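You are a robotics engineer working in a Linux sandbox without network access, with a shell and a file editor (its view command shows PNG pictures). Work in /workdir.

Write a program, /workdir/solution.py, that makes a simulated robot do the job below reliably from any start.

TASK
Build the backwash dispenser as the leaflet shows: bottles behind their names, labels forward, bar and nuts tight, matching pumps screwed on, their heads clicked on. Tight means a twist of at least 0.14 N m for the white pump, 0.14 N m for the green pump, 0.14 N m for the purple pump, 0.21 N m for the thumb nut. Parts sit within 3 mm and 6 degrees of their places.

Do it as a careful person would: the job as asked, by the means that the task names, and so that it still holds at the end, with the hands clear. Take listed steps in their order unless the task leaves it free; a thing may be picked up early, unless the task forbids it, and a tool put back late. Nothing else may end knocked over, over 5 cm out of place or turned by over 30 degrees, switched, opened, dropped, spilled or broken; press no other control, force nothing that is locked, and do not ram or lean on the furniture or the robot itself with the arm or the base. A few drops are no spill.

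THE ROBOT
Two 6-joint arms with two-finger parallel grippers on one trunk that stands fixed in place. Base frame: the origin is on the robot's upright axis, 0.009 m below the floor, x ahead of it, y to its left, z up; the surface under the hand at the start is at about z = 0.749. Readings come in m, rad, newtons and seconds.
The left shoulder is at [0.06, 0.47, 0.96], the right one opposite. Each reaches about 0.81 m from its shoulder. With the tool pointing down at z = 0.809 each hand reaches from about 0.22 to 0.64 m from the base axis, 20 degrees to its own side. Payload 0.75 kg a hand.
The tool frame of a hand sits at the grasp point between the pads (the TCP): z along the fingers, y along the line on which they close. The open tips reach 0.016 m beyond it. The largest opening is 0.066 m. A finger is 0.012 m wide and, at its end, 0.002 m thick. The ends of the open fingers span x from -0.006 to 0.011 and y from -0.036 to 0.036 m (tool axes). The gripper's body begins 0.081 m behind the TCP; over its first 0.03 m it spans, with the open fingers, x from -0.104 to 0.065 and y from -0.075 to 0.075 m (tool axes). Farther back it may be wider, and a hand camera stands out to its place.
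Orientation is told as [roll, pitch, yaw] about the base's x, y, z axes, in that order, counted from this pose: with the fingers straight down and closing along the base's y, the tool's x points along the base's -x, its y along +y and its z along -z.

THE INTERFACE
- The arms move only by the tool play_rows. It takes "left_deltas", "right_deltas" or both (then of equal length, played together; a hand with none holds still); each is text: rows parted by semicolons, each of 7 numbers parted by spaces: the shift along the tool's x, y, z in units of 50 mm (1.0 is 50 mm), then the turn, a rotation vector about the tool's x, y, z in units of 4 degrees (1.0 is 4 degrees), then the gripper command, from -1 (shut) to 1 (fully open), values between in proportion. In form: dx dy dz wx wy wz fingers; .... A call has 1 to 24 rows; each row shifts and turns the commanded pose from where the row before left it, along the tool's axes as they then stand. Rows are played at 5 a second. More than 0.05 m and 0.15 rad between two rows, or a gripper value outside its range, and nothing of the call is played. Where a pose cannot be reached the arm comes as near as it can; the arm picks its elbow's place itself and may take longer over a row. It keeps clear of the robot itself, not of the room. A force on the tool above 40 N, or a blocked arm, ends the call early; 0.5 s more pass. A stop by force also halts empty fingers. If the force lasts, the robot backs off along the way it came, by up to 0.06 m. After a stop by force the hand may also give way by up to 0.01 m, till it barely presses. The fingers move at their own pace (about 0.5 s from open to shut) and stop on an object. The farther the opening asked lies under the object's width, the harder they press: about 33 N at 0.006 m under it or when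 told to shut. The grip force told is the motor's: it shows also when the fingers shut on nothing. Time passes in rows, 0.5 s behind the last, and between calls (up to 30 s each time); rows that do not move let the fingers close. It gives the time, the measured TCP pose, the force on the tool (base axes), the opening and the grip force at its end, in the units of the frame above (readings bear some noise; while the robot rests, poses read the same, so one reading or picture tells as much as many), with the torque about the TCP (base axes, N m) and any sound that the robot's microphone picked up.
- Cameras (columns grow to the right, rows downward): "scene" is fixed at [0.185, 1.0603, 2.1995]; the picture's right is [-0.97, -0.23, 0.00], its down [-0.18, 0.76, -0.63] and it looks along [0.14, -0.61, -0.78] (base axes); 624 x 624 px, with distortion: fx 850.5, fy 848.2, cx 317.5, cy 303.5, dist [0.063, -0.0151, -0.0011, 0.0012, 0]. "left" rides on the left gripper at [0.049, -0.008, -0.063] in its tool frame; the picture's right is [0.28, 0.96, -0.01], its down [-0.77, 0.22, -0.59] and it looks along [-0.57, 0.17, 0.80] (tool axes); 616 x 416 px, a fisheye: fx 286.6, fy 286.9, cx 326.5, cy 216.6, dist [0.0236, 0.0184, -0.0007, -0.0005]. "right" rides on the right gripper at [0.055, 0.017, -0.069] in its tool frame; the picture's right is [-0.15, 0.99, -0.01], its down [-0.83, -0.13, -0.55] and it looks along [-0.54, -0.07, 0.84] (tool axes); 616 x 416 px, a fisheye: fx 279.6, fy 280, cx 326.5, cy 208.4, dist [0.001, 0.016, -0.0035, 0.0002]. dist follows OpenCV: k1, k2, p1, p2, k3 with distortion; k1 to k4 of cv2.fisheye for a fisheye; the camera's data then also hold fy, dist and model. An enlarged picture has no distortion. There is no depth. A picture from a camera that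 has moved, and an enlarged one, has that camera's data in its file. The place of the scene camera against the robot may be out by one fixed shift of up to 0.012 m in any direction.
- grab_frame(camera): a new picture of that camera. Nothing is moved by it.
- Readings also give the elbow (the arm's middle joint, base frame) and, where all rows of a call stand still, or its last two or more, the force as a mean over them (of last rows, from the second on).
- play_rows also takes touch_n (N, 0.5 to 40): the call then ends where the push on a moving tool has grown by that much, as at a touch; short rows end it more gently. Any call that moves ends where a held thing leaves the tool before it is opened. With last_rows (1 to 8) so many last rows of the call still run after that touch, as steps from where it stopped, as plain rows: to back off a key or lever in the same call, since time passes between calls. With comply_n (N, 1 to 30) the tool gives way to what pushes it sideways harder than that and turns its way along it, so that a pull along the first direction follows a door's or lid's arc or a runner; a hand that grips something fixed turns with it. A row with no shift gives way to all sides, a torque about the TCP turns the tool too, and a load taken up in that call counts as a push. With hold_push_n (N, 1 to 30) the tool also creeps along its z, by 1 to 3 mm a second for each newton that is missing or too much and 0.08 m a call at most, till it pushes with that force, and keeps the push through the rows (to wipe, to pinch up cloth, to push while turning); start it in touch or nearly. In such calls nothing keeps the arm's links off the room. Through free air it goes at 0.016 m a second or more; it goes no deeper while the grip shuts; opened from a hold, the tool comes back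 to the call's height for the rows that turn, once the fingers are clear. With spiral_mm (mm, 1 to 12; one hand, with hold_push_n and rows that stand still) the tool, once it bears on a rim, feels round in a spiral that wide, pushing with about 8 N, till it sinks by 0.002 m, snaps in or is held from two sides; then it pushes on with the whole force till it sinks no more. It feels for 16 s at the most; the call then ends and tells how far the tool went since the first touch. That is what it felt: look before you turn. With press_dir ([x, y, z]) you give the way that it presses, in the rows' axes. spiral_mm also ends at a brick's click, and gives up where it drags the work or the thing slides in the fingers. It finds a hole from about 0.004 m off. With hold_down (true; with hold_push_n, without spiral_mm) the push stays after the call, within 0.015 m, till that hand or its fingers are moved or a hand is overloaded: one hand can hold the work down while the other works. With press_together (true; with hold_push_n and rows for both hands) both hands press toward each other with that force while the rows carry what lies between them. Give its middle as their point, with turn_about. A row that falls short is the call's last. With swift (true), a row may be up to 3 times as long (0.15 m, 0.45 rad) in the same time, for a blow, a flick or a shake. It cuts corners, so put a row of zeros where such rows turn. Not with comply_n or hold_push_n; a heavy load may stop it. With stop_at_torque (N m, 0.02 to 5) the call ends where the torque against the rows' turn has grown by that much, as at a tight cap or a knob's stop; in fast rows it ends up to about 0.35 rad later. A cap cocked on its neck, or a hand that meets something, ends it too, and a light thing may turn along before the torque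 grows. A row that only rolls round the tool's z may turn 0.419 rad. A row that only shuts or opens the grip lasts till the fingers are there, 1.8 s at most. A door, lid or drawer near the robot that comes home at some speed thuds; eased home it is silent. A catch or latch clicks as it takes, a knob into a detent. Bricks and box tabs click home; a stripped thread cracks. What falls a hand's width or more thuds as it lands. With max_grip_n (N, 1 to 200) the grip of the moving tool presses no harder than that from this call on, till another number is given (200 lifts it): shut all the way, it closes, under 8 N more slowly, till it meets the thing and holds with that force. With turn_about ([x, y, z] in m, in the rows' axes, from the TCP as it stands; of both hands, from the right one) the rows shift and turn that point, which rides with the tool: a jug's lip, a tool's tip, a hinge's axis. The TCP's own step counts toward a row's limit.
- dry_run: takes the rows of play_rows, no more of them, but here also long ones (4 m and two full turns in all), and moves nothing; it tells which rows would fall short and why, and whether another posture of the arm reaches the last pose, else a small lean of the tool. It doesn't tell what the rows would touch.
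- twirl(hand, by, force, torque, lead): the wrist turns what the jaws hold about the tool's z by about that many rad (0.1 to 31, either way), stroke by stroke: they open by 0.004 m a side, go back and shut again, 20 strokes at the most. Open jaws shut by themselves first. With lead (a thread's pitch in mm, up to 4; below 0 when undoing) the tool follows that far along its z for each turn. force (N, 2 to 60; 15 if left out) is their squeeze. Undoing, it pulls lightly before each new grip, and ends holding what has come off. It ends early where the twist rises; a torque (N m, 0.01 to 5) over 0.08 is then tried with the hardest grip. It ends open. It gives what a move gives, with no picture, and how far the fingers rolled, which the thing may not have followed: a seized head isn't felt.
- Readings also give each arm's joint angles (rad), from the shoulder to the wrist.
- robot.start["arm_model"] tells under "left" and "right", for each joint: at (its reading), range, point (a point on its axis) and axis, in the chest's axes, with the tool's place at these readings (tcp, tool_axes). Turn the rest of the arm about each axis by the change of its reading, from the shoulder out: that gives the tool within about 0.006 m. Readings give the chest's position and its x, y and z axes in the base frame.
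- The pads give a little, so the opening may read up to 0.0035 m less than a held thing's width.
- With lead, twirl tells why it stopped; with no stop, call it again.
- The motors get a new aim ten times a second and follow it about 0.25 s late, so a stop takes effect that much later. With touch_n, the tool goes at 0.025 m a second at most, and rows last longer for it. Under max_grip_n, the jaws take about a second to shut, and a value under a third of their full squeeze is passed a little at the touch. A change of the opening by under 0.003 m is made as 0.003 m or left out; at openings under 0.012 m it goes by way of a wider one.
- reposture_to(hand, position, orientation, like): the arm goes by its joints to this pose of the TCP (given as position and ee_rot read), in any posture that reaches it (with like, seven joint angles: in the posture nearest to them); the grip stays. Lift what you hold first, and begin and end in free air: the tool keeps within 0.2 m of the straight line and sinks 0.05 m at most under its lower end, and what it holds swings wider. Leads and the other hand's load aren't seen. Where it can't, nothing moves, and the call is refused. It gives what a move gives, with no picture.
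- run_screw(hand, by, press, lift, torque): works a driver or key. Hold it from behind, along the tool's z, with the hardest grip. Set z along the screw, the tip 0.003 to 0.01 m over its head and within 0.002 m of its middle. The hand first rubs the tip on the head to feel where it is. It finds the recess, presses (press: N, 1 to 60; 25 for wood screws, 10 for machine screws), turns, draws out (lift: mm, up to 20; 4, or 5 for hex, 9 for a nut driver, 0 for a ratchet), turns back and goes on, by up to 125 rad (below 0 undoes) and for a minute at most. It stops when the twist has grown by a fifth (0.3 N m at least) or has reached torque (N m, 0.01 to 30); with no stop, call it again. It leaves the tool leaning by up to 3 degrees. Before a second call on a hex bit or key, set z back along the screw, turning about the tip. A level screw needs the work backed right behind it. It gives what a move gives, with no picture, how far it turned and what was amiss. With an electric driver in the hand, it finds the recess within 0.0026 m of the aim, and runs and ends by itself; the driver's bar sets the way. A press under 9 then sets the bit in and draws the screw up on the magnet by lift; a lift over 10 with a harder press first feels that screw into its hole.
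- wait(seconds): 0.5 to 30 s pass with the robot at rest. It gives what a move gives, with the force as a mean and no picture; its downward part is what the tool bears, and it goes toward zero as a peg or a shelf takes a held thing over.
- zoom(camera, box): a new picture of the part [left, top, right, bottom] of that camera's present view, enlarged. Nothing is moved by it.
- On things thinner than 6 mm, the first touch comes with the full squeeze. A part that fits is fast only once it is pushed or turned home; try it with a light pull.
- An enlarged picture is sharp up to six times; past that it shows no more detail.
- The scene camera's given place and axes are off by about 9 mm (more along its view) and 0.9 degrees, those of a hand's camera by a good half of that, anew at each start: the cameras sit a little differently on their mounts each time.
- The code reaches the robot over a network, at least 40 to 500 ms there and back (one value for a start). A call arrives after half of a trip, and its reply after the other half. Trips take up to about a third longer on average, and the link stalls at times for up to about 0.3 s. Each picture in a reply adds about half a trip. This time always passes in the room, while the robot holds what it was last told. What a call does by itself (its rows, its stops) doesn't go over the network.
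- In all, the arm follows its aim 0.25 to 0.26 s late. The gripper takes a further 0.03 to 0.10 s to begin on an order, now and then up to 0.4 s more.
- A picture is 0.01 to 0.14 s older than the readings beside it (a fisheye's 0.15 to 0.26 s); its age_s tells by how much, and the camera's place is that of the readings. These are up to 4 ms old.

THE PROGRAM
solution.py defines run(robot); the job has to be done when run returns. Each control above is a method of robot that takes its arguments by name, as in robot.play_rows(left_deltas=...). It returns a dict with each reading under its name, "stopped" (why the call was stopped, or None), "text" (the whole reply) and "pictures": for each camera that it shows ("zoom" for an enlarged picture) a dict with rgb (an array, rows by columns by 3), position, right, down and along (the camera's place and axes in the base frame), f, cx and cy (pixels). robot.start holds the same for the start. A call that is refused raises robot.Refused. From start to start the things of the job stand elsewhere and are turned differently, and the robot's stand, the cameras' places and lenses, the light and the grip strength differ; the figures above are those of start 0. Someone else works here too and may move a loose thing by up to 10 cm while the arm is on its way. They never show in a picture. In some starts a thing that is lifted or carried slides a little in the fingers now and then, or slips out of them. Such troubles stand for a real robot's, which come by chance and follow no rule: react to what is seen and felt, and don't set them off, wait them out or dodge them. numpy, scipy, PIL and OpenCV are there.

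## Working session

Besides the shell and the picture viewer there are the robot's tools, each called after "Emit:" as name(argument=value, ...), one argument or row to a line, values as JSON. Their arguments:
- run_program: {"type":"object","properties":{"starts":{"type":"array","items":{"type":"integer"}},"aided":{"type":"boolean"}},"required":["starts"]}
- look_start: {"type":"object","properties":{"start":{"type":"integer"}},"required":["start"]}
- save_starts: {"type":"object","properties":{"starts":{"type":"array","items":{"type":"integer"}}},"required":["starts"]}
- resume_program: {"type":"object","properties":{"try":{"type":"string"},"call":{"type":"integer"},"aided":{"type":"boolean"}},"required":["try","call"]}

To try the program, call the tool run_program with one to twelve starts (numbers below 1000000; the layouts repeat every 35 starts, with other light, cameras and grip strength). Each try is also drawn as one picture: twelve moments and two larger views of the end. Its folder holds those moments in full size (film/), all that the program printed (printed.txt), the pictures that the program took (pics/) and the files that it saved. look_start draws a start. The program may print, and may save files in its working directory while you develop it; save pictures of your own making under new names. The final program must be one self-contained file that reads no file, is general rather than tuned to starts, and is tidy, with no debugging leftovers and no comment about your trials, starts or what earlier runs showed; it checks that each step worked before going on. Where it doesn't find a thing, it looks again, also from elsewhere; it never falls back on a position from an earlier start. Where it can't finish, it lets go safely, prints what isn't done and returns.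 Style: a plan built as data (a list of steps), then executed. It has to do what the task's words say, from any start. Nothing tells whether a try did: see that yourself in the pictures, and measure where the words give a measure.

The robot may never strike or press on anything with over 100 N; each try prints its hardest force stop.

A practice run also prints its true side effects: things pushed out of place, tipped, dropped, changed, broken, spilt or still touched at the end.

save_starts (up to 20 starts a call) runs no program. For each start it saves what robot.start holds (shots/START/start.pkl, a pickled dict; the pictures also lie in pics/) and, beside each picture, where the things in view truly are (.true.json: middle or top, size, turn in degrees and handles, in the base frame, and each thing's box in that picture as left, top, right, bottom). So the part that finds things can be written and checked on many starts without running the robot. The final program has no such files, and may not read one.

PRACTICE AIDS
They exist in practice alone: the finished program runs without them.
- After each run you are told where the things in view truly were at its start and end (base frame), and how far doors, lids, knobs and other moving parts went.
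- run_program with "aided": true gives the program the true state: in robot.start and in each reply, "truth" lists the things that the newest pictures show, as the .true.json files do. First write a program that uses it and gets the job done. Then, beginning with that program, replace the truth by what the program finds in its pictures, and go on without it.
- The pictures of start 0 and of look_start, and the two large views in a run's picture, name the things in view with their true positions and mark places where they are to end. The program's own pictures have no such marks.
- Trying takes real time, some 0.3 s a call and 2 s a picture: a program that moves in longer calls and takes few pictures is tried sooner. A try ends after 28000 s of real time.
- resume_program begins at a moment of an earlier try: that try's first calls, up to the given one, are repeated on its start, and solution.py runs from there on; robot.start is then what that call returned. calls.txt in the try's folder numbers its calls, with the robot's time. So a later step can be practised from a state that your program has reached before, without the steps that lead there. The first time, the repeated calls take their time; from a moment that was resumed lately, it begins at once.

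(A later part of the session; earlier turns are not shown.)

```bash
cd /workdir && cat dev/log.py | cut -c1-260
```

```text
# ======================= dev only
import pickle,os,re,time,glob,traceback
np.set_printoptions(precision=1,suppress=True,linewidth=220)
LOG=open('log.txt','w',buffering=1); G=dict(n=0,t=0,pic=0,rig=None,truth={},im=0,trace=None)
def log(*a): print('%d/%.0f'%(G['n'],G['t']),*a,file=LOG)
def print(*a,_p=print,**k): _p(*(a if k else [str(a)[:110]]),**k) if k or not str(a[0]).startswith('While') else None
def start_no(): return int(re.search(r'start(\d+)',os.getcwd()).group(1))
def txt(r): return ' | '.join(l for l in r['text'].split('\n') if l and not re.match(r'(left|right)[_ ]|chest|t:|stops so far',l))
LAST={}; TRAIL=[]
def watch():
    TRAIL.append((G['n'],G['truth']))
    for t in G['truth']:
        n=t['name']; c=np.array(t['centre'])
        if n=='thumb nut':
            L=LAST.setdefault(n,[])
            if not any(norm(c-x)<.005 for x in L):
                if len(L)>=2 and G.get('busy')!='nut': log('   MOVED nut',c*1e3,t['tilt'])
                L.append(c)
            continue
        b=G.get('busy','?').split()
        if n in LAST and norm(c-LAST[n][0])>.005 and not(b[0] in n and n.endswith(b[-1])): log('   MOVED',n,(c-LAST[n][0])*1e3,'yaw',t['yaw']-LAST[n][1],'tilt',t['tilt'],'since',LAST[n][2])
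        LAST[n]=c,t['yaw'],G['n']
class Spy:
    def __init__(s,r): s.r=r; s.start=r.start
    def __getattr__(s,k):
        f=getattr(s.r,k)
        if k=='Refused': return f
        def g(**kw):
            G['n']+=1; r=f(**kw); G['t']=r.get('t',G['t'])
            if k in('play_rows','wait') and txt(r): log('   !!',txt(r)[:230])
            if 'truth' in r: T=r['truth']; G['truth']=T['things'] if isinstance(T,dict) else T
            if 'truth' in r and k=='zoom': watch()
            return r
        return g
def tr(thing):
    c=[t for t in G['truth'] if (thing.colour or '') in t['name'] and t['name'].endswith(thing.kind)]
    if not c or thing.pose is None: return ''
    t=min(c,key=lambda t:norm(np.array(t['centre'])-thing.place)); return 'T%s y%d t%d'%(np.int_(np.array(t['centre'])*1e3),t['yaw'],t['tilt'])
def ps(P): return '%s y%.1f t%.1f'%(P[:3,3]*1e3,np.degrees(yaw_of(P)),np.degrees(tilt_of(P)))
def overlay(v,thing,others,size=420):
    im=np.ascontiguousarray((255*(v.rgb[...,::-1]/255.)**.8).astype(np.uint8)); k=size/im.shape[0]; im=cv2.resize(im,None,fx=k,fy=k,interpolation=cv2.INTER_AREA)
    for x in (outline(thing,v,others)[0]+.5)*k-.5: cv2.circle(im,tuple((x*16).astype(int)),18,(0,0,255),-1,cv2.LINE_AA,4)
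    return im
_fit=fit
def fit(thing,views,spread,others=()):
    s=_fit(thing,views,spread,others); G.get('fits') is None or G['fits'].append((s,thing,others)); return s
def patch(o,name):
    old=getattr(o,name) if o else globals()[name]
    def deco(f):
        w=lambda *a,**k:f(old,*a,**k)
        setattr(o,name,w) if o else globals().__setitem__(name,w)
    return deco
@patch(Bench,'refit')
def _(old,self,thing,views,spread,*a,**k):
    P=thing.pose; G['fits']=F=[]; ok=old(self,thing,views,spread,*a,**k); j=int(np.argmax([f[0]+.015*(f is F[0]) for f in F])); s,t,others=F[j]; G['im']+=1; G['fits']=None
    log('  fit#%d'%G['im'],thing,'%.2f'%s+(' ALT%d(%.2f)'%(j,F[0][0]) if j else ''),'' if ok else 'NO',gap(P,t.pose)*1e3,ps(t.pose),tr(thing))
    try: cv2.imwrite('f%03d.jpg'%G['im'],np.hstack([overlay(v,t,others) for v in views[:3]]))
    except Exception as e: log('overlay',e)
    return ok
@patch(Arm,'nudge')
def _(old,self,key,shift,*a,**k):
    r=old(self,key,shift,*a,**k)
    if G['trace'] is not None: e=(apply(self.pose,key)-G['target'])*1e3; G['trace'].append('%.1f/%.1f'%(norm(e[:2]),e[2]))
    return r
@patch(Arm,'lower')
def _(old,self,key,target,mouth,*a,**k):
    e=(apply(self.pose,key)-target)*1e3; G['trace']=['%.1f/%.1f'%(norm(e[:2]),e[2])]; G['target']=target
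    try: return old(self,key,target,mouth,*a,**k)
    finally: log('  lower m%.1f'%(mouth*1e3),*G['trace'],'F',self.force); G['trace']=None
@patch(Rig,'route')
def _(old,self,arm,goal):
    r=old(self,arm,goal)
    if G.get('routes'): log('  route',arm.hand,*[np.int_(arm.pose_at(q)[:3,3]*1e3) for q in r])
    return r
@patch(Rig,'survey')
def _(old,self,*parts):
    G['fresh']=1; log(' look_for',*map(str,parts)); P={t:t.pose for t in self.bench.parts}
    try: return old(self,*parts)
    finally:
        for t in self.bench.parts:
            if t.pose is not None and t.kind!='stud' and (P[t] is None or np.abs(P[t]-t.pose)[:3,3].max()>.003): log('   found',t,ps(t.pose),'s%.3f'%t.size)
@patch(None,'pick')
def _(old,rig,thing,leg):
    G['busy']='?'; T=thing.pose@leg.grip; log(' pick',thing,leg.arm.hand,'lean %.1f cost %.1f'%(np.pi-tilt_of(T),leg.cost),'r %.2f->%.2f'%(leg.arm.distance(thing.place),leg.arm.distance(leg.goal[:3,3])),'to',ps(leg.goal)); return old(rig,thing,leg)
@patch(None,'grasp')
def _(old,arm,thing):
    G['busy']=str(thing)
    try: return old(arm,thing)
    finally: log('  grasp w%.1f g%.0f'%(arm.width*1e3,arm.reply[arm.hand+'_grasp_force']),arm.pose[:3,3]*1e3,tr(thing))
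@patch(None,'is_seated')
def _(old,rig,arm,thing,*a):
    r=old(rig,arm,thing,*a); log('  seated',thing,r,seat_offset(thing)*1e3); return r
@patch(None,'roll')
def _(old,arm,angle,*a,**k):
    q=arm.q[5]; r=old(arm,angle,*a,**k); m=arm.reply[arm.hand+'_wrist_torque'][2]
    if arm.held: log('  yawfix %.1f'%(angle*1e3))
    if angle>1: log('  roll %.2f M%.2f'%(abs(arm.q[5]-q),m),arm.pose[:3,3]*1e3)
    G.setdefault('felt',[]).append(m); return r
@patch(None,'twist_up')
def _(old,*a):
    G['felt']=[]; r=old(*a); log('  twist',*G['felt']); return r
@patch(None,'plan_sweep')
def _(old,rig,thing):
    dump([],'sw',part=rig.bench.parts.index(thing)); r=old(rig,thing); G['busy']=str(thing); log(' SWEEP',thing,r[0].hand,r[1][:3,3]*1e3,r[2]*1e3); return r
@patch(None,'read_label')
def _(old,rig,b):
    n=len(rig.views); old(rig,b); log('  label',b,len(rig.views)-n,*['%.2f'%lettering(b,k,rig.views,rig.bench.but(b)) for k in range(4)])
@patch(None,'tow')
def _(old,rig,pull): G['busy']='base'; log(' tow',pull.end,pull.start*1e3,pull.goal*1e3); return old(rig,pull)
@patch(None,'colours_of_names')
def _(old,base,side,view,things):
    views=[view]; r=old(base,side,view,things); log('  names',side,['%.2f'%np.median(greenness(p,view,things)) for p in name_plates(base,side)],r)
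    im=views[-1].rgb[...,::-1].copy()
    for x in views[-1].project(name_plates(base,side).reshape(-1,3)): cv2.circle(im,tuple(x.astype(int)),1,(0,0,255),-1)
    cv2.imwrite('names%d.jpg'%side,im); return r
RAW=[]
@patch(Arm,'lead_after')
def _(old,self,asked,moved): RAW.append((G['n'],self.hand=='left',*self.q,*asked,*moved,*self.force)); return old(self,asked,moved)
@patch(Arm,'slide')
def _(old,self,shift,pace=.003,**k):
    P=self.pose; r=old(self,shift,pace,**k)
    if pace>.005 and self.fingers<-.9 and not self.held: log('   pull',shift*1e3,gap(P,self.pose)[:3]*1e3,'F',self.force,'w%.1f'%(self.width*1e3))
    return r
@patch(None,'is_home')
def _(old,rig,arm,thing,*a):
    r=old(rig,arm,thing,*a); log('  home',thing,r,seat_offset(thing)*1e3); return r
@patch(None,'recover')
def _(old,rig):
    try: return old(rig)
    except Exception as e: log('EXC in recover',type(e).__name__,e); raise
def state(rig,k=0):
    B=rig.bench
    return dict(k=k,n=G['n'],arms=[(a.errors,a.told_mount,a.lead,a.fingers) for a in rig.arms],scene=rig.scene.errors,B=(B.height,B.size,B.edges),missing=[B.parts.index(t) for t in B.missing],
      fix={n:(t.pose,t.size,t.shape.__dict__) for n,t in B.fixtures.items()},parts=[{**t.__dict__,'shape':None,'host':t.host and B.parts.index(t.host)} for t in B.parts])
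def checkpoint(rig,k): pickle.dump(state(rig,k),open('/workdir/cache/ck/%d_%.1f.pkl'%(start_no(),G['t']),'wb'))
@patch(Bench,'search_at')
def _(old,B,part,views,place,hints):
    dump(views,'at',part=B.parts.index(part),place=place); t0=time.process_time(); s,t=old(B,part,views,place,hints); t.colour=part.colour; G['im']+=1
    log('  search#%d'%G['im'],part,place*1e3,'v%d %.2f'%(len(views),s),ps(t.pose),tr(t),'%.0fs'%(time.process_time()-t0))
    cv2.imwrite('f%03d.jpg'%G['im'],np.hstack([overlay(v,t,B.things) for v in views[-4:]])); return s,t
@patch(Bench,'confirm')
def _(old,B,views,*a):
    if B.is_known: dump(views,'sv')
    return old(B,views,*a)
@patch(None,'righting_leg')
def _(old,rig,thing): dump([],'rl',part=rig.bench.parts.index(thing)); return old(rig,thing)
def dump(views,tag,**extra):
        T={}
        for k,tr_ in TRAIL[-max(len(views),1):]:
            for x in tr_: T[x['name'],tuple(np.round(x['centre'],2))*('nut' in x['name'])]=x
        V=[dict(jpg=cv2.imencode('.jpg',v.rgb,[1,98])[1],**{k:x for k,x in v.__dict__.items() if k in('f','centre','pose','tool','opening','blinds')}) for v in views]
        pickle.dump({**state(G['rig']),'views':V,'truth':list(T.values()),**extra},open('/workdir/cache/rc/%s_%d_%s.pkl'%(os.getcwd().split('/')[-1].replace('start',''),G['n'],tag),'wb'))
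@patch(Rig,'__init__')
def _(old,rig,robot):
    old(rig,robot); G['rig']=rig; D=G.get('ck')
    if D:
        B=rig.bench
        for a,x in zip(rig.arms,D['arms']): a.errors,a.told_mount,a.lead,a.fingers=x
        rig.scene.errors=D['scene']; B.height,B.size,B.edges=D['B']; B.missing=[]
        for n,(P,s,d) in D['fix'].items(): sh=Shape(); sh.__dict__.update(d); B.fixtures[n]=Thing(n,P,s,sh)
        for t,d in zip(B.parts,D['parts']): t.__dict__.update({**d,'shape':t.shape,'host':None if d['host'] is None else B.parts[d['host']]})
def judge(robot):
    T=robot.grab_frame(camera='scene').get('truth')
    if not T: return
    T=G['truth']; b=[t for t in T if t['name']=='dispenser base'][0]; s=b['size'][0]/.31; B=frame(b['centre'][:2]+[b['foot_top_z'][0]],rot_z(np.radians(b['yaw'])))
    for t in sorted(T,key=lambda t:t['name'].split()[-1]):
        k=t['name'].split()[-1]; top={'bottle':130,'bar':109,'nut':122.7,'pump':151.2,'head':163.7}.get(k)
        if top: p=apply(inverse(B),t['centre'][:2]+[t['foot_top_z'][1]])*1e3/s; log('J',t['name'],p-[0,0,top],'%d'%wrap(t['yaw']-b['yaw'],360),t['tilt'])
_run=run
def run(robot):
    robot=Spy(robot); k0=0; G['t']=robot.start['t']
    if robot.start['t']>1:
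        f=min(glob.glob('/workdir/cache/ck/%d_*.pkl'%start_no()),key=lambda f:abs(float(f.split('_')[-1][:-4])-robot.start['t']))
        G['ck']=pickle.load(open(f,'rb')); k0=G['ck']['k']; G['n']=G['ck']['n']; log('resume',f)
        robot.start={**robot.start,**robot.wait(seconds=.5)}
        robot.start['pictures']={c:robot.grab_frame(camera=c)['pictures'][c] for c in HANDS+('scene',)}
    def wrapped(k,st):
        def f(rig,*a):
            if k<k0 or k>=G.get('stop',99): return
            if k and not any(x.held for x in rig.arms) and not rig.bench.missing: checkpoint(rig,k)
            log('STEP',k,st.text,'cpu%.0f'%time.process_time())
            try: return st.action(rig,*a)
            except Exception as e: log('EXC',type(e).__name__,e); raise
        return st._replace(action=f)
    PLAN[:]=[wrapped(k,st) for k,st in enumerate(PLAN)]
    try: _run(robot)
    except Exception: log(traceback.format_exc()); print(traceback.format_exc()[-300:])
    judge(robot); np.save('raw.npy',np.array(RAW)); pickle.dump(TRAIL,open('trail.pkl','wb'))
```

```bash
cd /workdir && grep -h ALT runs/051_start{15,19,6,21,34}/log.txt | grep -v ' base ' | sed -E 's/ +/ /g; s/\[ /[/g; s/^([0-9]+)\/[0-9]+/\1/' | cut -c1-110 | head -40
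```

```text
87 fit#3 green head 0.80 ALT7(0.77) [0.3 -0.4 0.1 -7.2 -60.4 4.8] [419.2 -98.7 768.9] y-95.1 t3.6 T[408 -95 78
154 fit#22 green head 0.93 ALT12(0.86) [-0.8 -0.5 -0.5 -104.6 360.6 4.2] [392.6 -180.6 781. ] y-113.1 t84.4 T[
159 fit#23 green head 0.78 ALT19(0.73) [-0.5 -1.2 0.1 7.4 1.9 398.4] [548.7 -390.8 776.5] y131.3 t0.5 T[557 -3
356 fit#62 purple head 0.86 ALT15(0.79) [0. -1. 1.1 -31. 14.2 -84.5] [521.8 2. 770.4] y-7.6 t0.8 T[521 -6 781]
522 fit#78 white bottle 0.76 ALT7(0.75) [-0.1 0.2 -0.1 1.7 -2.4 -0.4] [367.5 58.3 799.4] y-80.0 t0.1 T[367 60 
846 fit#129 nut 0.93 ALT3(0.30) [-0.6 -0.5 -9.7 14.6 -22. -1. ] [403.1 -163. 869.8] y17.0 t0.1 T[403 -161 877]
1326 fit#196 white pump 0.62 ALT8(0.60) [-0.5 -0. -0.6 0.6 58.5 -4.5] [366.3 57.1 900.4] y1.2 t3.2 T[365 59 87
1384 fit#204 green pump 0.72 ALT1(0.70) [0.1 0.3 -0.1 3.3 2.2 -3.1] [379.2 -20.2 903.4] y60.7 t0.6 T[379 -18 8
1482 fit#216 white head 0.67 ALT2(0.30) [0.7 -0.1 -10.6 -22.7 1.1 8.8] [646.8 -312.8 770.2] y-153.3 t1.2 T[642
1486 fit#217 white head 0.72 ALT7(0.68) [1. 1.3 -1.6 72.7 -64.2 19.6] [523.3 -247.3 776.4] y-179.2 t6.1 T[523 
1527 fit#224 white head 0.78 ALT7(0.75) [0.5 0.5 -0.3 29.3 -12. -25.5] [396.2 31.3 952.1] y-82.6 t2.3 T[384 31
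1580 fit#233 green head 0.79 ALT1(0.77) [-0.9 0.2 -0.1 16.5 -7.8 21.2] [548.4 -387.1 768.8] y105.3 t0.9 T[561 
1584 fit#235 green head 0.81 ALT7(0.79) [0.2 0.3 -0.4 34.3 -30.1 -37. ] [405.7 -49.5 943.1] y-83.1 t2.4 T[393 
1632 fit#246 purple head 0.84 ALT15(0.81) [-0.7 0. 0.4 1.2 45.2 -39.3] [401.9 -58.4 946.9] y-83.9 t2.9 T[391 -
190 fit#26 green head 0.30 ALT3(0.21) NO [-3.5 3.3 -11.1 6. 8.8 5.9] [388.4 -186.1 777.7] y-121.7 t84.2 T[367 
190 fit#27 green head 0.32 ALT14(0.25) NO [-2.8 1.9 3.3 170.7 -126. -31.6] [389.2 -187.5 792. ] y-125.4 t83.8 
192 fit#28 green head 0.29 ALT12(0.23) NO [-2. 3.1 0.8 301.4 -256.7 -29.4] [388.4 -189.5 790.7] y-127.6 t84.8 
192 fit#29 green head 0.30 ALT1(0.23) NO [-3. 2.8 -4. 8.2 6.6 1. ] [387.4 -189.7 785.9] y-123.1 t84.6 T[365 -1
305 fit#54 green head 0.96 ALT8(0.95) [-0.2 0.4 -1.5 90. 11. 8.5] [470.8 -511.4 784.8] y-149.1 t79.7 T[461 -49
481 fit#92 nut 0.80 ALT1(0.75) [0.1 -0.6 -0.7 0.4 29.4 2. ] [423.3 -185.3 789.9] y-101.1 t88.8 T[417 -185 789]
485 fit#93 nut 0.87 ALT8(0.84) [-0.9 0.8 -1.1 28. 65.8 0.6] [348.5 -148.2 781.8] y-137.6 t4.6 T[350 -149 788] 
1155 fit#178 nut 0.75 ALT1(0.73) [-0.5 0.3 -2.4 -41.7 -3.2 3.4] [511.2 -549.6 786.8] y-44.0 t177.3 T[512 -551 
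1515 fit#225 green pump 0.72 ALT8(0.70) [0. -0.2 -0.9 -3.9 21.7 -7.8] [553.8 47.2 791.8] y118.2 t89.9 T[577 58
1638 fit#242 purple pump 0.67 ALT8(0.65) [0.2 -0.1 -0.1 3.6 9.1 -2.2] [352.5 -270.3 799.3] y-112.6 t90.2 T[329
1744 fit#258 purple pump 0.66 ALT8(0.63) [-1.4 0.6 0.1 16.8 49.9 2.3] [334.7 -105. 899.7] y178.4 t3.0 T[337 -1
2920 fit#386 green head 0.77 ALT7(0.75) [0. -0.3 0.8 22.9 -45.7 -6.7] [435.5 -471.6 775.3] y-68.4 t2.8 T[425 -
2928 fit#391 green head 0.75 ALT2(0.72) [0.7 0.2 -1. -9.7 24.8 3.5] [320.2 -29.8 935.1] y-76.9 t1.5 T[310 -33 
2976 fit#399 purple head 0.85 ALT8(0.81) [-0. 0.2 -0.7 -35.3 93.5 2.9] [351.5 -143.3 951.4] y-77.0 t5.6 T[341 
189 fit#26 green head 0.76 ALT12(0.69) [-0.6 -0.5 -0.3 -6.1 23. 383.7] [313.6 -269.3 778.2] y138.4 t178.9 T[30
194 fit#27 green head 0.86 ALT14(0.81) [0.8 -0.5 0.4 126.2 -152.9 -10.8] [350.8 -228.7 778. ] y-169.8 t85.8 T[
204 fit#28 green head 0.81 ALT19(0.76) [0.6 -0.8 0.4 12.7 17.3 -409.4] [317.6 -265.5 788.5] y93.3 t179.1 T[311
307 fit#52 green head 0.86 ALT7(0.83) [0.9 -0.8 2.5 100. 52. -3.9] [352.3 -231.2 770.6] y21.3 t90.9 T[368 -235
311 fit#53 green head 0.91 ALT19(0.88) [-0.3 -0.1 0.2 1.4 8.8 396.4] [430.9 -511.8 766.6] y-17.2 t0.7 T[430 -5
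668 fit#105 bar 0.82 ALT1(0.80) [0.2 -0.4 -0. 0.4 -4. -0.5] [400.5 96.6 895.9] y121.4 t0.6 T[400 100 902] y-58
828 fit#127 nut 0.81 ALT7(0.77) [0.1 -0.9 1.4 16.3 -45.4 7.1] [286.8 -258.1 771.9] y-77.7 t178.6 T[290 -257 76
1162 fit#174 nut 0.78 ALT8(0.68) [0.3 2.6 0.9 58.7 -9.6 -8. ] [332. -105.8 772.9] y164.2 t176.8 T[335 -105 769
1201 fit#178 nut 0.68 ALT7(0.64) [-0.3 -0.9 0.3 -24.6 -11.9 -1.8] [388.6 -310.2 771.6] y-157.5 t178.5 T[393 -3
1891 fit#269 white head 0.90 ALT19(0.89) [0.3 0. -0.1 -11.7 -3.6 398.4] [352.2 -229.2 765.8] y117.9 t0.8 T[365
1922 fit#274 white head 0.81 ALT8(0.77) [1.2 -0. 1.6 -26.8 -40. -14.3] [350.2 -229.7 757.6] y42.5 t2.8 T[359 -
2027 fit#298 purple head 0.77 ALT9(0.73) [-0.7 -1. 0.1 -92.1 116.8 -44.6] [449.7 -132.4 930.2] y-61.5 t8.2 T[4
```

```bash
cd /workdir && W=150 N=60 ./lg 051 19 860 3010 'MOVED|SWEEP|seated|!!|STEP| J '
```

```text
863 !! heard: thud
906 STEP 7 lay the locking bar on cpu406
969 seated bar True [0. -1.5 -1.6 -0.7 6.6 2.2]
969 STEP 8 screw thumb nut 1 tight cpu409
1020 seated nut True [-0.4 -0.6 8.2 -9.9 1.8 0.]
1020 STEP 9 screw thumb nut 2 tight cpu411
1214 STEP 9 screw thumb nut 2 tight cpu482
1260 seated nut True [-0.3 -0.2 7.4 0.9 -2.7 0.]
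1260 STEP 10 screw the white pump tight cpu483
1329 STEP 10 screw the white pump tight cpu505
1423 seated white pump True [2. 2.5 5.7 -5.7 8.6 -0.]
1423 STEP 11 screw the green pump tight cpu507
1448 !! heard: thud
1546 seated green pump True [-1.3 0.8 4.9 0.3 -0.6 0.]
1546 STEP 11 screw the green pump tight cpu537
1546 STEP 12 screw the purple pump tight cpu537
1572 !! heard: thud
1819 seated purple pump True [0.5 -0.1 5.2 7.5 14.4 -0.]
1819 STEP 12 screw the purple pump tight cpu602
1819 STEP 13 click the white head on cpu602
2891 !! heard: thud
2892 !! stopped in row 4 (right hand): the force on the tool passed its limit at 43 N (the readings are from after the stop)
2894 !! stopped in row 4 (right hand): the force on the tool passed its limit at 41 N (the readings are from after the stop)
2896 MOVED locking bar [-2. 0. 10.] yaw 1.0 tilt 5 since 2886
2896 MOVED white pump head [-7. -4. 1.] yaw 1.0 tilt 2 since 2886
2896 MOVED nut [464. 131. 751.] 180
2899 STEP 14 click the green head on cpu1682
2950 seated green head True [0.8 0.2 4.6 14.3 -19.6 -0.2]
2950 STEP 15 click the purple head on cpu1684
3000 seated purple head True [-0. 0.3 4.5 10.4 -44.3 4.6]
3005 J locking bar [0.5 -2.1 20.2] 1 5
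3005 J white shampoo bottle [-73.5 -3. 3.1] 0 3
3005 J green conditioner bottle [0.7 -1.2 0.2] 0 0
3005 J purple toner bottle [74.7 -0.3 0.2] 0 0
3005 J white pump head [-70.9 -17.5 15.1] 1 3
3005 J green pump head [1.2 -12.2 12.2] 0 2
3005 J purple pump head [74.9 -12.3 12.2] 0 5
3005 J thumb nut [138.6 -0.1 6.5] -40 0
3005 J thumb nut [-120.2 170.4 -109.1] 101 180
3005 J white pump [-72.8 -4.1 8.2] -68 3
3005 J green pump [0.7 -1.2 5.3] -147 0
3005 J purple pump [74.7 -0.3 5.3] -173 0
```

```bash
cd /workdir && W=160 N=24 ./lg 051 19 1835 2130 'fit|search|found|DROP|EXC|seated|pick' ; W=160 N=20 ./lg 051 19 2860 2897 'fit|search|found|DROP|EXC|seated|pick|lower|!!'
```

```text
1841 fit#268 white head 0.85 [0.3 0.3 1.2 -3.5 -3.1 9.5] [525. -153.3 777.5] y-30.7 t0.6 T[520 -164 786] y-32 t0
1843 fit#269 white pump 0.76 [-0.1 -0.1 0.4 0. 0. 0.] [303. 45.8 872.1] y-76.9 t0.0 T[304 46 844] y-146 t0
1844 fit#270 white head 0.80 [0. -0. -0.2 10.1 -14. -14.5] [324.8 11.9 949.6] y-77.7 t1.4 T[314 9 959] y-78 t1
1847 DROP white head [303.8 47.2 956.8]
1849 EXC Setback the white head slipped out of the fingers
1881 fit#271 base 0.74 [-0.1 0.2 -0. 0. 0. 1.] [320.6 -28.5 745.4] y-76.9 t0.0 T[321 -29 806] y-77 t0
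1881 fit#272 white head 0.06 NO [4.1 0.1 -0.1 -0. -0. 0.] [328.9 12. 949.5] y-77.7 t1.4 T[294 43 915] y-77 t2
1881 fit#273 green head 0.58 [-0. -0.5 0.1 0. 0. -22.4] [435.3 -471. 745.] y-46.3 t0.0 T[425 -476 755] y-68 t0
1881 fit#274 purple head 0.73 [0.1 -0.1 -0.3 0. 0. -4.3] [351.1 -367.1 745.9] y-119.5 t0.0 T[341 -362 755] y-120 t0
1890 search#275 white head [241.5 342.4 758.4] v18 -0.01 [319.7 301. 759.6] y127.1 t69.6 T[294 43 915] y-77 t2 3s
1891 search#276 white head [314. -164. 754.] v19 0.54 [325.7 -157.6 775.] y-60.7 t97.6 T[294 43 915] y-77 t2 38s
1907 search#277 white head [386. -168. 762.] v23 -0.02 [386.9 -164. 745.] y-0.3 t23.9 T[294 43 915] y-77 t2 4s
1920 search#278 white head [298. 116. 886.] v27 0.07 [288.7 60.9 900.9] y120.7 t121.7 T[294 43 915] y-77 t2 5s
1931 search#279 white head [326. 64. 846.] v30 0.27 [281.5 -20.6 833.6] y-85.9 t86.2 T[294 43 915] y-77 t2 6s
1931 found white head [325.7 -157.6 775.] y-60.7 t97.6 s1.030
1931 EXC in recover Setback the fingers can't get at the white head
1959 fit#280 base 0.71 [0.1 -0.5 0.4 0. 0. -0.5] [320.7 -29. 745.8] y-76.9 t0.0 T[321 -29 806] y-77 t0
1959 fit#281 white head 0.54 NO [0.2 -0.3 0.2 0. 0. 0.2] [325.8 -157.8 775.2] y-60.7 t97.6 T[294 43 915] y-77 t2
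1959 fit#282 green head 0.62 [-0.1 0.3 0.1 0. 0. -6.9] [435.2 -470.8 745.1] y-46.7 t0.0 T[425 -476 755] y-68 t0
1959 fit#283 purple head 0.78 [-0.1 0.3 -0.2 0. 0. 0.6] [351. -366.8 745.7] y-119.5 t0.0 T[341 -362 755] y-120 t0
1977 search#284 white head [254.2 130.6 758.1] v18 -0.03 [259.9 86.5 761.2] y34.8 t160.9 T[294 43 915] y-77 t2 4s
1992 search#285 white head [321. 146.5 757.9] v22 -0.21 [269.4 109.1 766.1] y31.5 t106.8 T[294 43 915] y-77 t2 4s
2002 search#286 white head [267.5 -444.8 757.2] v26 -0.33 [324.5 -487.2 803.5] y-99.5 t139.0 T[294 43 915] y-77 t2 2s
2003 search#287 white head [282. -36. 758.] v27 0.12 [299.6 -31.7 753.8] y98.8 t100.1 T[294 43 915] y-77 t2 14s
2866 search#377 white head [267.6 -451.6 758.1] v22 -0.65 [256.3 -434.7 746.2] y-167.9 t100.6 T[294 43 915] y-77 t2 2s
2867 search#378 white head [282. -36. 758.] v23 0.13 [299. -28.6 752.5] y97.9 t99.6 T[294 43 915] y-77 t2 12s
2868 search#379 white head [386. -168. 762.] v24 0.49 [384.2 -180.3 781.8] y-179.4 t133.3 T[294 43 915] y-77 t2 12s
2869 search#380 white head [298. -112. 762.] v25 -0.01 [307.1 -114. 743.4] y-6.3 t7.5 T[294 43 915] y-77 t2 9s
2886 search#381 white head [262. 88. 770.] v29 -0.04 [258. 97.5 758.7] y-160.7 t91.8 T[294 43 915] y-77 t2 6s
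2886 found white head [384.2 -180.3 781.8] y-179.4 t133.3 s1.030
2886 pick white head right lean 0.7 cost 7.5 r 0.43->0.40 to [430. -310. 757.] y1.8 t84.8
2891 !! heard: thud
2892 !! stopped in row 4 (right hand): the force on the tool passed its limit at 43 N (the readings are from after the stop)
2894 !! stopped in row 4 (right hand): the force on the tool passed its limit at 41 N (the readings are from after the stop)
2896 fit#382 white head 0.26 NO [1.8 4.3 -0.3 -0. -0. 51.] [386.1 -176. 781.5] y-176.5 t133.3 T[287 39 916] y-76 t2
2896 fit#383 white head 0.26 NO [1.8 4.3 -0.3 -0. -0. 51.] [386.1 -176. 781.5] y-176.5 t133.3 T[287 39 916] y-76 t2
2896 EXC in recover Setback the white head is not where it was
```

```bash
cd /workdir && sed -n '/^class Bench/,$p' src/f_bench.py
```

```text
class Bench:
    """The table and all that is known to stand on it."""

    def __init__(self):
        self.height, self.size = 0.74, 1.0
        self.edges = np.zeros((0, 3))  # a place (x, y, 1) times a row is its distance in from an edge of the table
        robot = Shape().box([-600, -130, 812], [600, 360, 842]).rod(-470, 70, 842, 1000).rod(470, 70, 842, 1000)
        self.fixtures = {"robot": Thing("robot", frame([0.06, 0, 0], rot_z(np.pi / 2)), shape=robot)}
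        self.parts = [Thing(kind) for kind in ("base", "bar", "stud", "stud", "nut", "nut")]
        self.parts += [Thing(kind, colour=colour) for kind in PAINTED_RING for colour in GREENNESS]
        self.base = self.one("base")
        for part in self.parts[1:]:
            host = {"pump": "bottle", "head": "pump"}.get(part.kind)
            part.host = self.one(host, part.colour) if host else self.base
        for stud, nut, along in zip(self.all("stud"), self.all("nut"), (-POST, POST)):
            stud.along, stud.mounted, nut.host = along, True, stud
        self.missing = [part for part in self.parts if not part.mounted]

    @property
    def things(self):
        unplaced = self.missing + (self.riders(self.base) if self.base in self.missing else [])
        return [*self.fixtures.values(), *(part for part in self.parts if part not in unplaced)]

    @property
    def is_known(self):
        return all(part.pose is not None for part in self.parts)

    def all(self, kind):
        return [part for part in self.parts if part.kind == kind]

    def one(self, kind, colour=None):
        return next(part for part in self.all(kind) if part.colour == colour)

    def but(self, *things):
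        return [thing for thing in self.things if thing not in things]

    def riders(self, thing):
        """All that is mounted on the thing, or on what is mounted on it."""
        direct = [part for part in self.parts if part.mounted and part.host is thing]
        return direct + [rider for part in direct for rider in self.riders(part)]

    def move(self, thing, pose):
        for rider in self.riders(thing):
            rider.pose = pose @ inverse(thing.pose) @ rider.pose
        thing.pose = pose

    def refit(self, thing, views, spread, guesses=(), least=BORNE_OUT):
        """Fit the thing to the views, from its pose or from the guesses, of which the first is the likeliest.

        False, and no change, if the views don't show it.
        """
        shape, others = thing.shape, self.but(thing)
        if thing is self.base and all(bottle.mounted for bottle in self.all("bottle")) and not self.one("bar").mounted:
            shape, others = loaded_base_shape(), self.but(thing, *self.all("bottle"))
        trials = [Thing(thing.kind, pose, thing.size, shape) for pose in guesses or [thing.pose]]
        supports = [fit(trial, views, spread, others) for trial in trials]
        seen = max(supports) > least
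        if seen:
            supports[0] += 0.015
            self.move(thing, trials[np.argmax(supports)].pose)
        return seen

    def in_from_edge(self, points):
        return np.min(points[..., :2] @ self.edges[:, :2].T + self.edges[:, 2], -1, initial=1.0)

    def places(self, spacing):
        """A grid of places on the table."""
        grid = np.stack(np.meshgrid(np.arange(0.27, 0.63, spacing), np.arange(-0.55, 0.56, spacing), self.height), -1)
        return grid[self.in_from_edge(grid) > 0.01]

    def has_room_for(self, thing):
        core = thing.outer([[0, 0, 0.01]])
        return self.in_from_edge(core)[0] > -0.02 and all(other.distance(core)[0] > 0.006 for other in self.things)

    def search(self, overhead, kind, stance):
        """What may be things of a kind that rest in that stance, clear of the known things, and how well each shows."""
        spread = leeway(0.003, 0.003, 0.04) if tilt_of(stance) < 0.1 else leeway(0.003, 0.001, 0.08, 0.02)
        if self.base.pose is None:
            spread = leeway(0.008, 0.008, 0.04, size=0.05)
        poses = overhead.candidates(kind, shifted(stance, UP * self.height), self.size)
        trials = filter(self.has_room_for, (Thing(kind, pose, self.size) for pose in poses))
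        for thing in itertools.islice(trials, 3 if kind in ("base", "bar") else 20):
            if fit(thing, overhead.views, spread, self.things) > 0.5 * BORNE_OUT:
                if kind == "head":
                    face_spout_forward(thing, overhead.views, self.things)
                support = fit(thing, overhead.views, 0.3 * spread, self.things)
                thing.colour = self.colour_of(thing, overhead.views) if kind in PAINTED_RING else None
                yield support * self.in_sight(thing, overhead.views), thing

    def colour_of(self, thing, views):
        """The thing's colour. The table shows what cast the light and each camera give."""
        ring, values = thing.outer(Shape().circle(0, *PAINTED_RING[thing.kind], 12).points), [0.0]
        for view in views:
            if len(table := greenness(self.places(0.03), view, self.things)) > 10:
                values.extend(greenness(ring, view, self.things) - np.median(table))
        return min(GREENNESS, key=lambda colour: abs(GREENNESS[colour] - np.median(values)))

    def search_at(self, part, views, place, hints):
        """The part as it best fits at that place, however it lies, and how well it shows.

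        The best fits so far are varied again and again.
        """
        views = [view for view in views if view.sees(place + 0.02 * STAR).any()]
        stain, chance, found = Stain(self, views, part), np.random.default_rng(0), []
        poses = [hint.pose for hint in (*hints, part) if norm(hint.middle - place) < 0.02] + stain.poses(place, 16)
        while len(found) < 60 and (poses or found[0][0] > 0.3):
            thing = Thing(part.kind, poses.pop(0) if poses else varied(found[chance.integers(3)][1], chance), part.size)
            if part.kind == "bar" and thing.pose[2, 2] < 0:  # its two faces are alike
                thing.pose = thing.at(0, 0, 6) @ frame(axes=rot([np.pi, 0, 0]))
            fit(thing, views, free_play(thing), self.things)
            support = fit(thing, views, 0.35 * free_play(thing), self.things)
            if part.kind == "head" and support > max([0.4] + [merit - 0.15 for merit, _ in found]):
                face_spout_forward(thing, views, self.things)
                support = fit(thing, views, leeway(0.001, 0.001, 0.03, 0.03), self.things)
            paint = stain.under(thing.pose[None])[0]
            found.append((self.in_sight(thing, views) * support - self.overlap(thing) + min(paint - 0.05, 0), thing))
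            found.sort(key=lambda entry: -entry[0])
            if found[0][0] > 0.78:
                break
        return found[0]

    def overlap(self, thing):
        """About what share of the thing would be inside the table or inside other things."""
        points = thing.outer(thing.shape.points)
        inside = np.any([other.distance(points) == 0 for other in self.but(self.fixtures["rest"])], 0)
        return inside.mean() + 15 * max(self.height - 0.004 - thing.bottom, 0)

    def in_sight(self, thing, views):
        """Whether the views add up to at least one full view of the thing."""
        return sum(view.sees(thing.outer(thing.shape.points), self.things).mean() for view in views) > 1

    def waiting(self, kind):
        return frame(UP * KINDS[kind].waits_at * self.size / 1000)

    def find_standing(self, overhead, kinds, strictness):
        """Find missing parts that stand as they were laid out. Where several kinds would fit in one place, the best seen wins."""
        sightings = [sighting for kind in kinds if any(part.kind == kind for part in self.missing)
                     for sighting in self.search(overhead, kind, self.waiting(kind))]
        for support, found in sorted(sightings, key=lambda sighting: -sighting[0]):
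            wanted = [part for part in self.missing if (part.kind, part.colour) == (found.kind, found.colour)]
            if wanted and support > strictness * KINDS[found.kind].shows and self.has_room_for(found):
                self.enter(wanted[0], found)

    def hints_at(self, part, overhead):
        """What on the table looks somewhat like the part, standing or lying, the likeliest first."""
        kind = KINDS[part.kind]
        stances = [self.waiting(part.kind)] + [resting(part.kind, self.size, *fall) for fall in kind.falls]
        sightings = [sighting for stance in stances for sighting in self.search(overhead, part.kind, stance)]
        return [found for support, found in sorted(sightings, key=lambda sighting: -sighting[0])
                if support > 0.75 * kind.shows and found.colour == part.colour]

    def confirm(self, views, strictness):
        """See which loose parts are still about where they were last seen. A laxer look is for missing ones only."""
        for part in self.parts if strictness == 1 else list(self.missing):
            if part.pose is not None and not part.mounted and not part.is_over_seat:
                least = strictness * KINDS[part.kind].shows if part in self.missing else BORNE_OUT
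                spread = leeway(0.008, 0.001, 0.05) if part is self.base else leeway(0.002, 0.001, 0.02)
                self.missing = [other for other in self.missing if other is not part]
                if not self.refit(part, views, spread, least=least):
                    self.lose(part)

    def lose(self, *parts):
        """Note that these parts have to be looked for. One that is fast on the base is wherever the base is."""
        for part in (self.base if part.engaged else part for part in parts):
            if part not in self.missing:
                part.mounted = False
                self.missing.append(part)

    def enter(self, part, found):
        """Note where a part was found. The first sight of some parts also tells of what they stand on."""
        first_sight = part.pose is None
        if first_sight:
            part.pose, part.size = found.pose, found.size
        if first_sight and part is self.base:
            self.height, self.size = part.place[2], part.size
            for stud in self.all("stud"):
                stud.pose, stud.size = stud.seat, part.size
        if first_sight and part.kind == "bar":
            self.fixtures["rest"] = Thing("rest", part.at(0, 0, -12), self.size, Shape().rod(0, 58, 0, 10))
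        if "stand" not in self.fixtures and all(pump.pose is not None for pump in self.all("pump")):
            feet = np.array([pump.at(0, 0, -100)[:3, 3] for pump in self.all("pump")])
            shape = Shape().box([-95, -22, 0], [95, 22, 99]).box([-95, -30, 0], [95, 30, 8])
            self.fixtures["stand"] = Thing("stand", frame(feet.mean(0), rot_z(bearing(feet[0] - feet[1]))), self.size, shape)
        if part is self.base and part.pose[:, 0] @ found.pose[:, 0] < 0:
            found.pose = found.pose @ frame(axes=rot_z(np.pi))
        self.move(part, found.pose)
        self.missing.remove(part)
        part.label_found = False

    def find_leaflet(self, points):
        """The leaflet bears most of the feature points: it is the slab that they span."""
        points = points[(points[:, 2] > self.height + 0.02) & (norm(points[:, :2]) < 1.2)]
        near = np.ones(len(points), bool)
        for limit in (0.1, 0.03, 0.01, 0.005):
            middle = np.median(points[near], 0)
            axes = np.linalg.svd(unit(points[near] - middle), full_matrices=False)[2]
            near = np.abs((points - middle) @ axes[2]) < limit
        normal = axes[2] * -np.sign(axes[2, 0])
        across = unit(np.cross(UP, normal))
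        pose = frame(middle, np.c_[across, np.cross(normal, across), normal])
        low, high = np.percentile(apply(inverse(pose), points[near]) * 1000, [0.5, 99.5], axis=0)
        blank = max(25, 420 - (high - low)[0])
        self.fixtures["leaflet"] = Thing("leaflet", pose, shape=Shape().box(low - [blank, 200, 120], high + [blank, 25, 0]))

    def find_edges(self, overhead):
        """The table's near edge is the clearest long line that has all things behind it. Its sides are square to that."""
        edges = overhead.edges(self.height) * (overhead.places[..., 0] > 0.2)  # not the robot's own plate
        across, middle = np.float32(np.pad(-edges.real, ((0, 1), (1, 1)))), np.array([0.45, 0.0, 0.0])

        def clearness(angle, offset, span=0.5):
            places = middle + (offset - middle @ heading(angle)) * heading(angle) \
                + np.linspace(-span, span, 100)[:, None] * heading(angle + np.pi / 2)
            cells = (places[:, :2] - Overhead.CORNER)[:, ::-1] / Overhead.CELL
            return np.cos(2 * angle) * sample(across, cells + [1, 0]).mean()

        def offsets(angle):
            return min(part.place @ heading(angle) for part in self.parts) - np.arange(0.02, 0.45, 0.002)

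        lines = [(angle, offset) for angle in np.arange(-0.25, 0.25, 0.004) for offset in offsets(angle)]
        inward, near = max(lines, key=lambda line: clearness(*line))
        left = inward + np.pi / 2
        side = max(offsets(left), key=lambda offset: sum(clearness(left, offset + end, 0.2) for end in (0, TABLE_WIDTH)))
        self.edges = np.array([heading(inward) - UP * near, heading(left) - UP * side, UP * (side + TABLE_WIDTH) - heading(left)])

    def lean(self):
        """The turn about the table's middle that makes it level, going by the feet of the things on it."""
        feet = np.array([thing.at(0, 0, -KINDS[thing.kind].waits_at)[:3, 3] for thing in self.parts
                         if thing.kind in ("base", "bottle", "pump", "head", "nut")])
        middle = feet.mean(0)
        slope = np.linalg.lstsq((feet - middle)[:, :2], (feet - middle)[:, 2], rcond=None)[0]
        return frame(middle, rot([-slope[1], slope[0], 0])) @ frame(-middle), middle[2]
```

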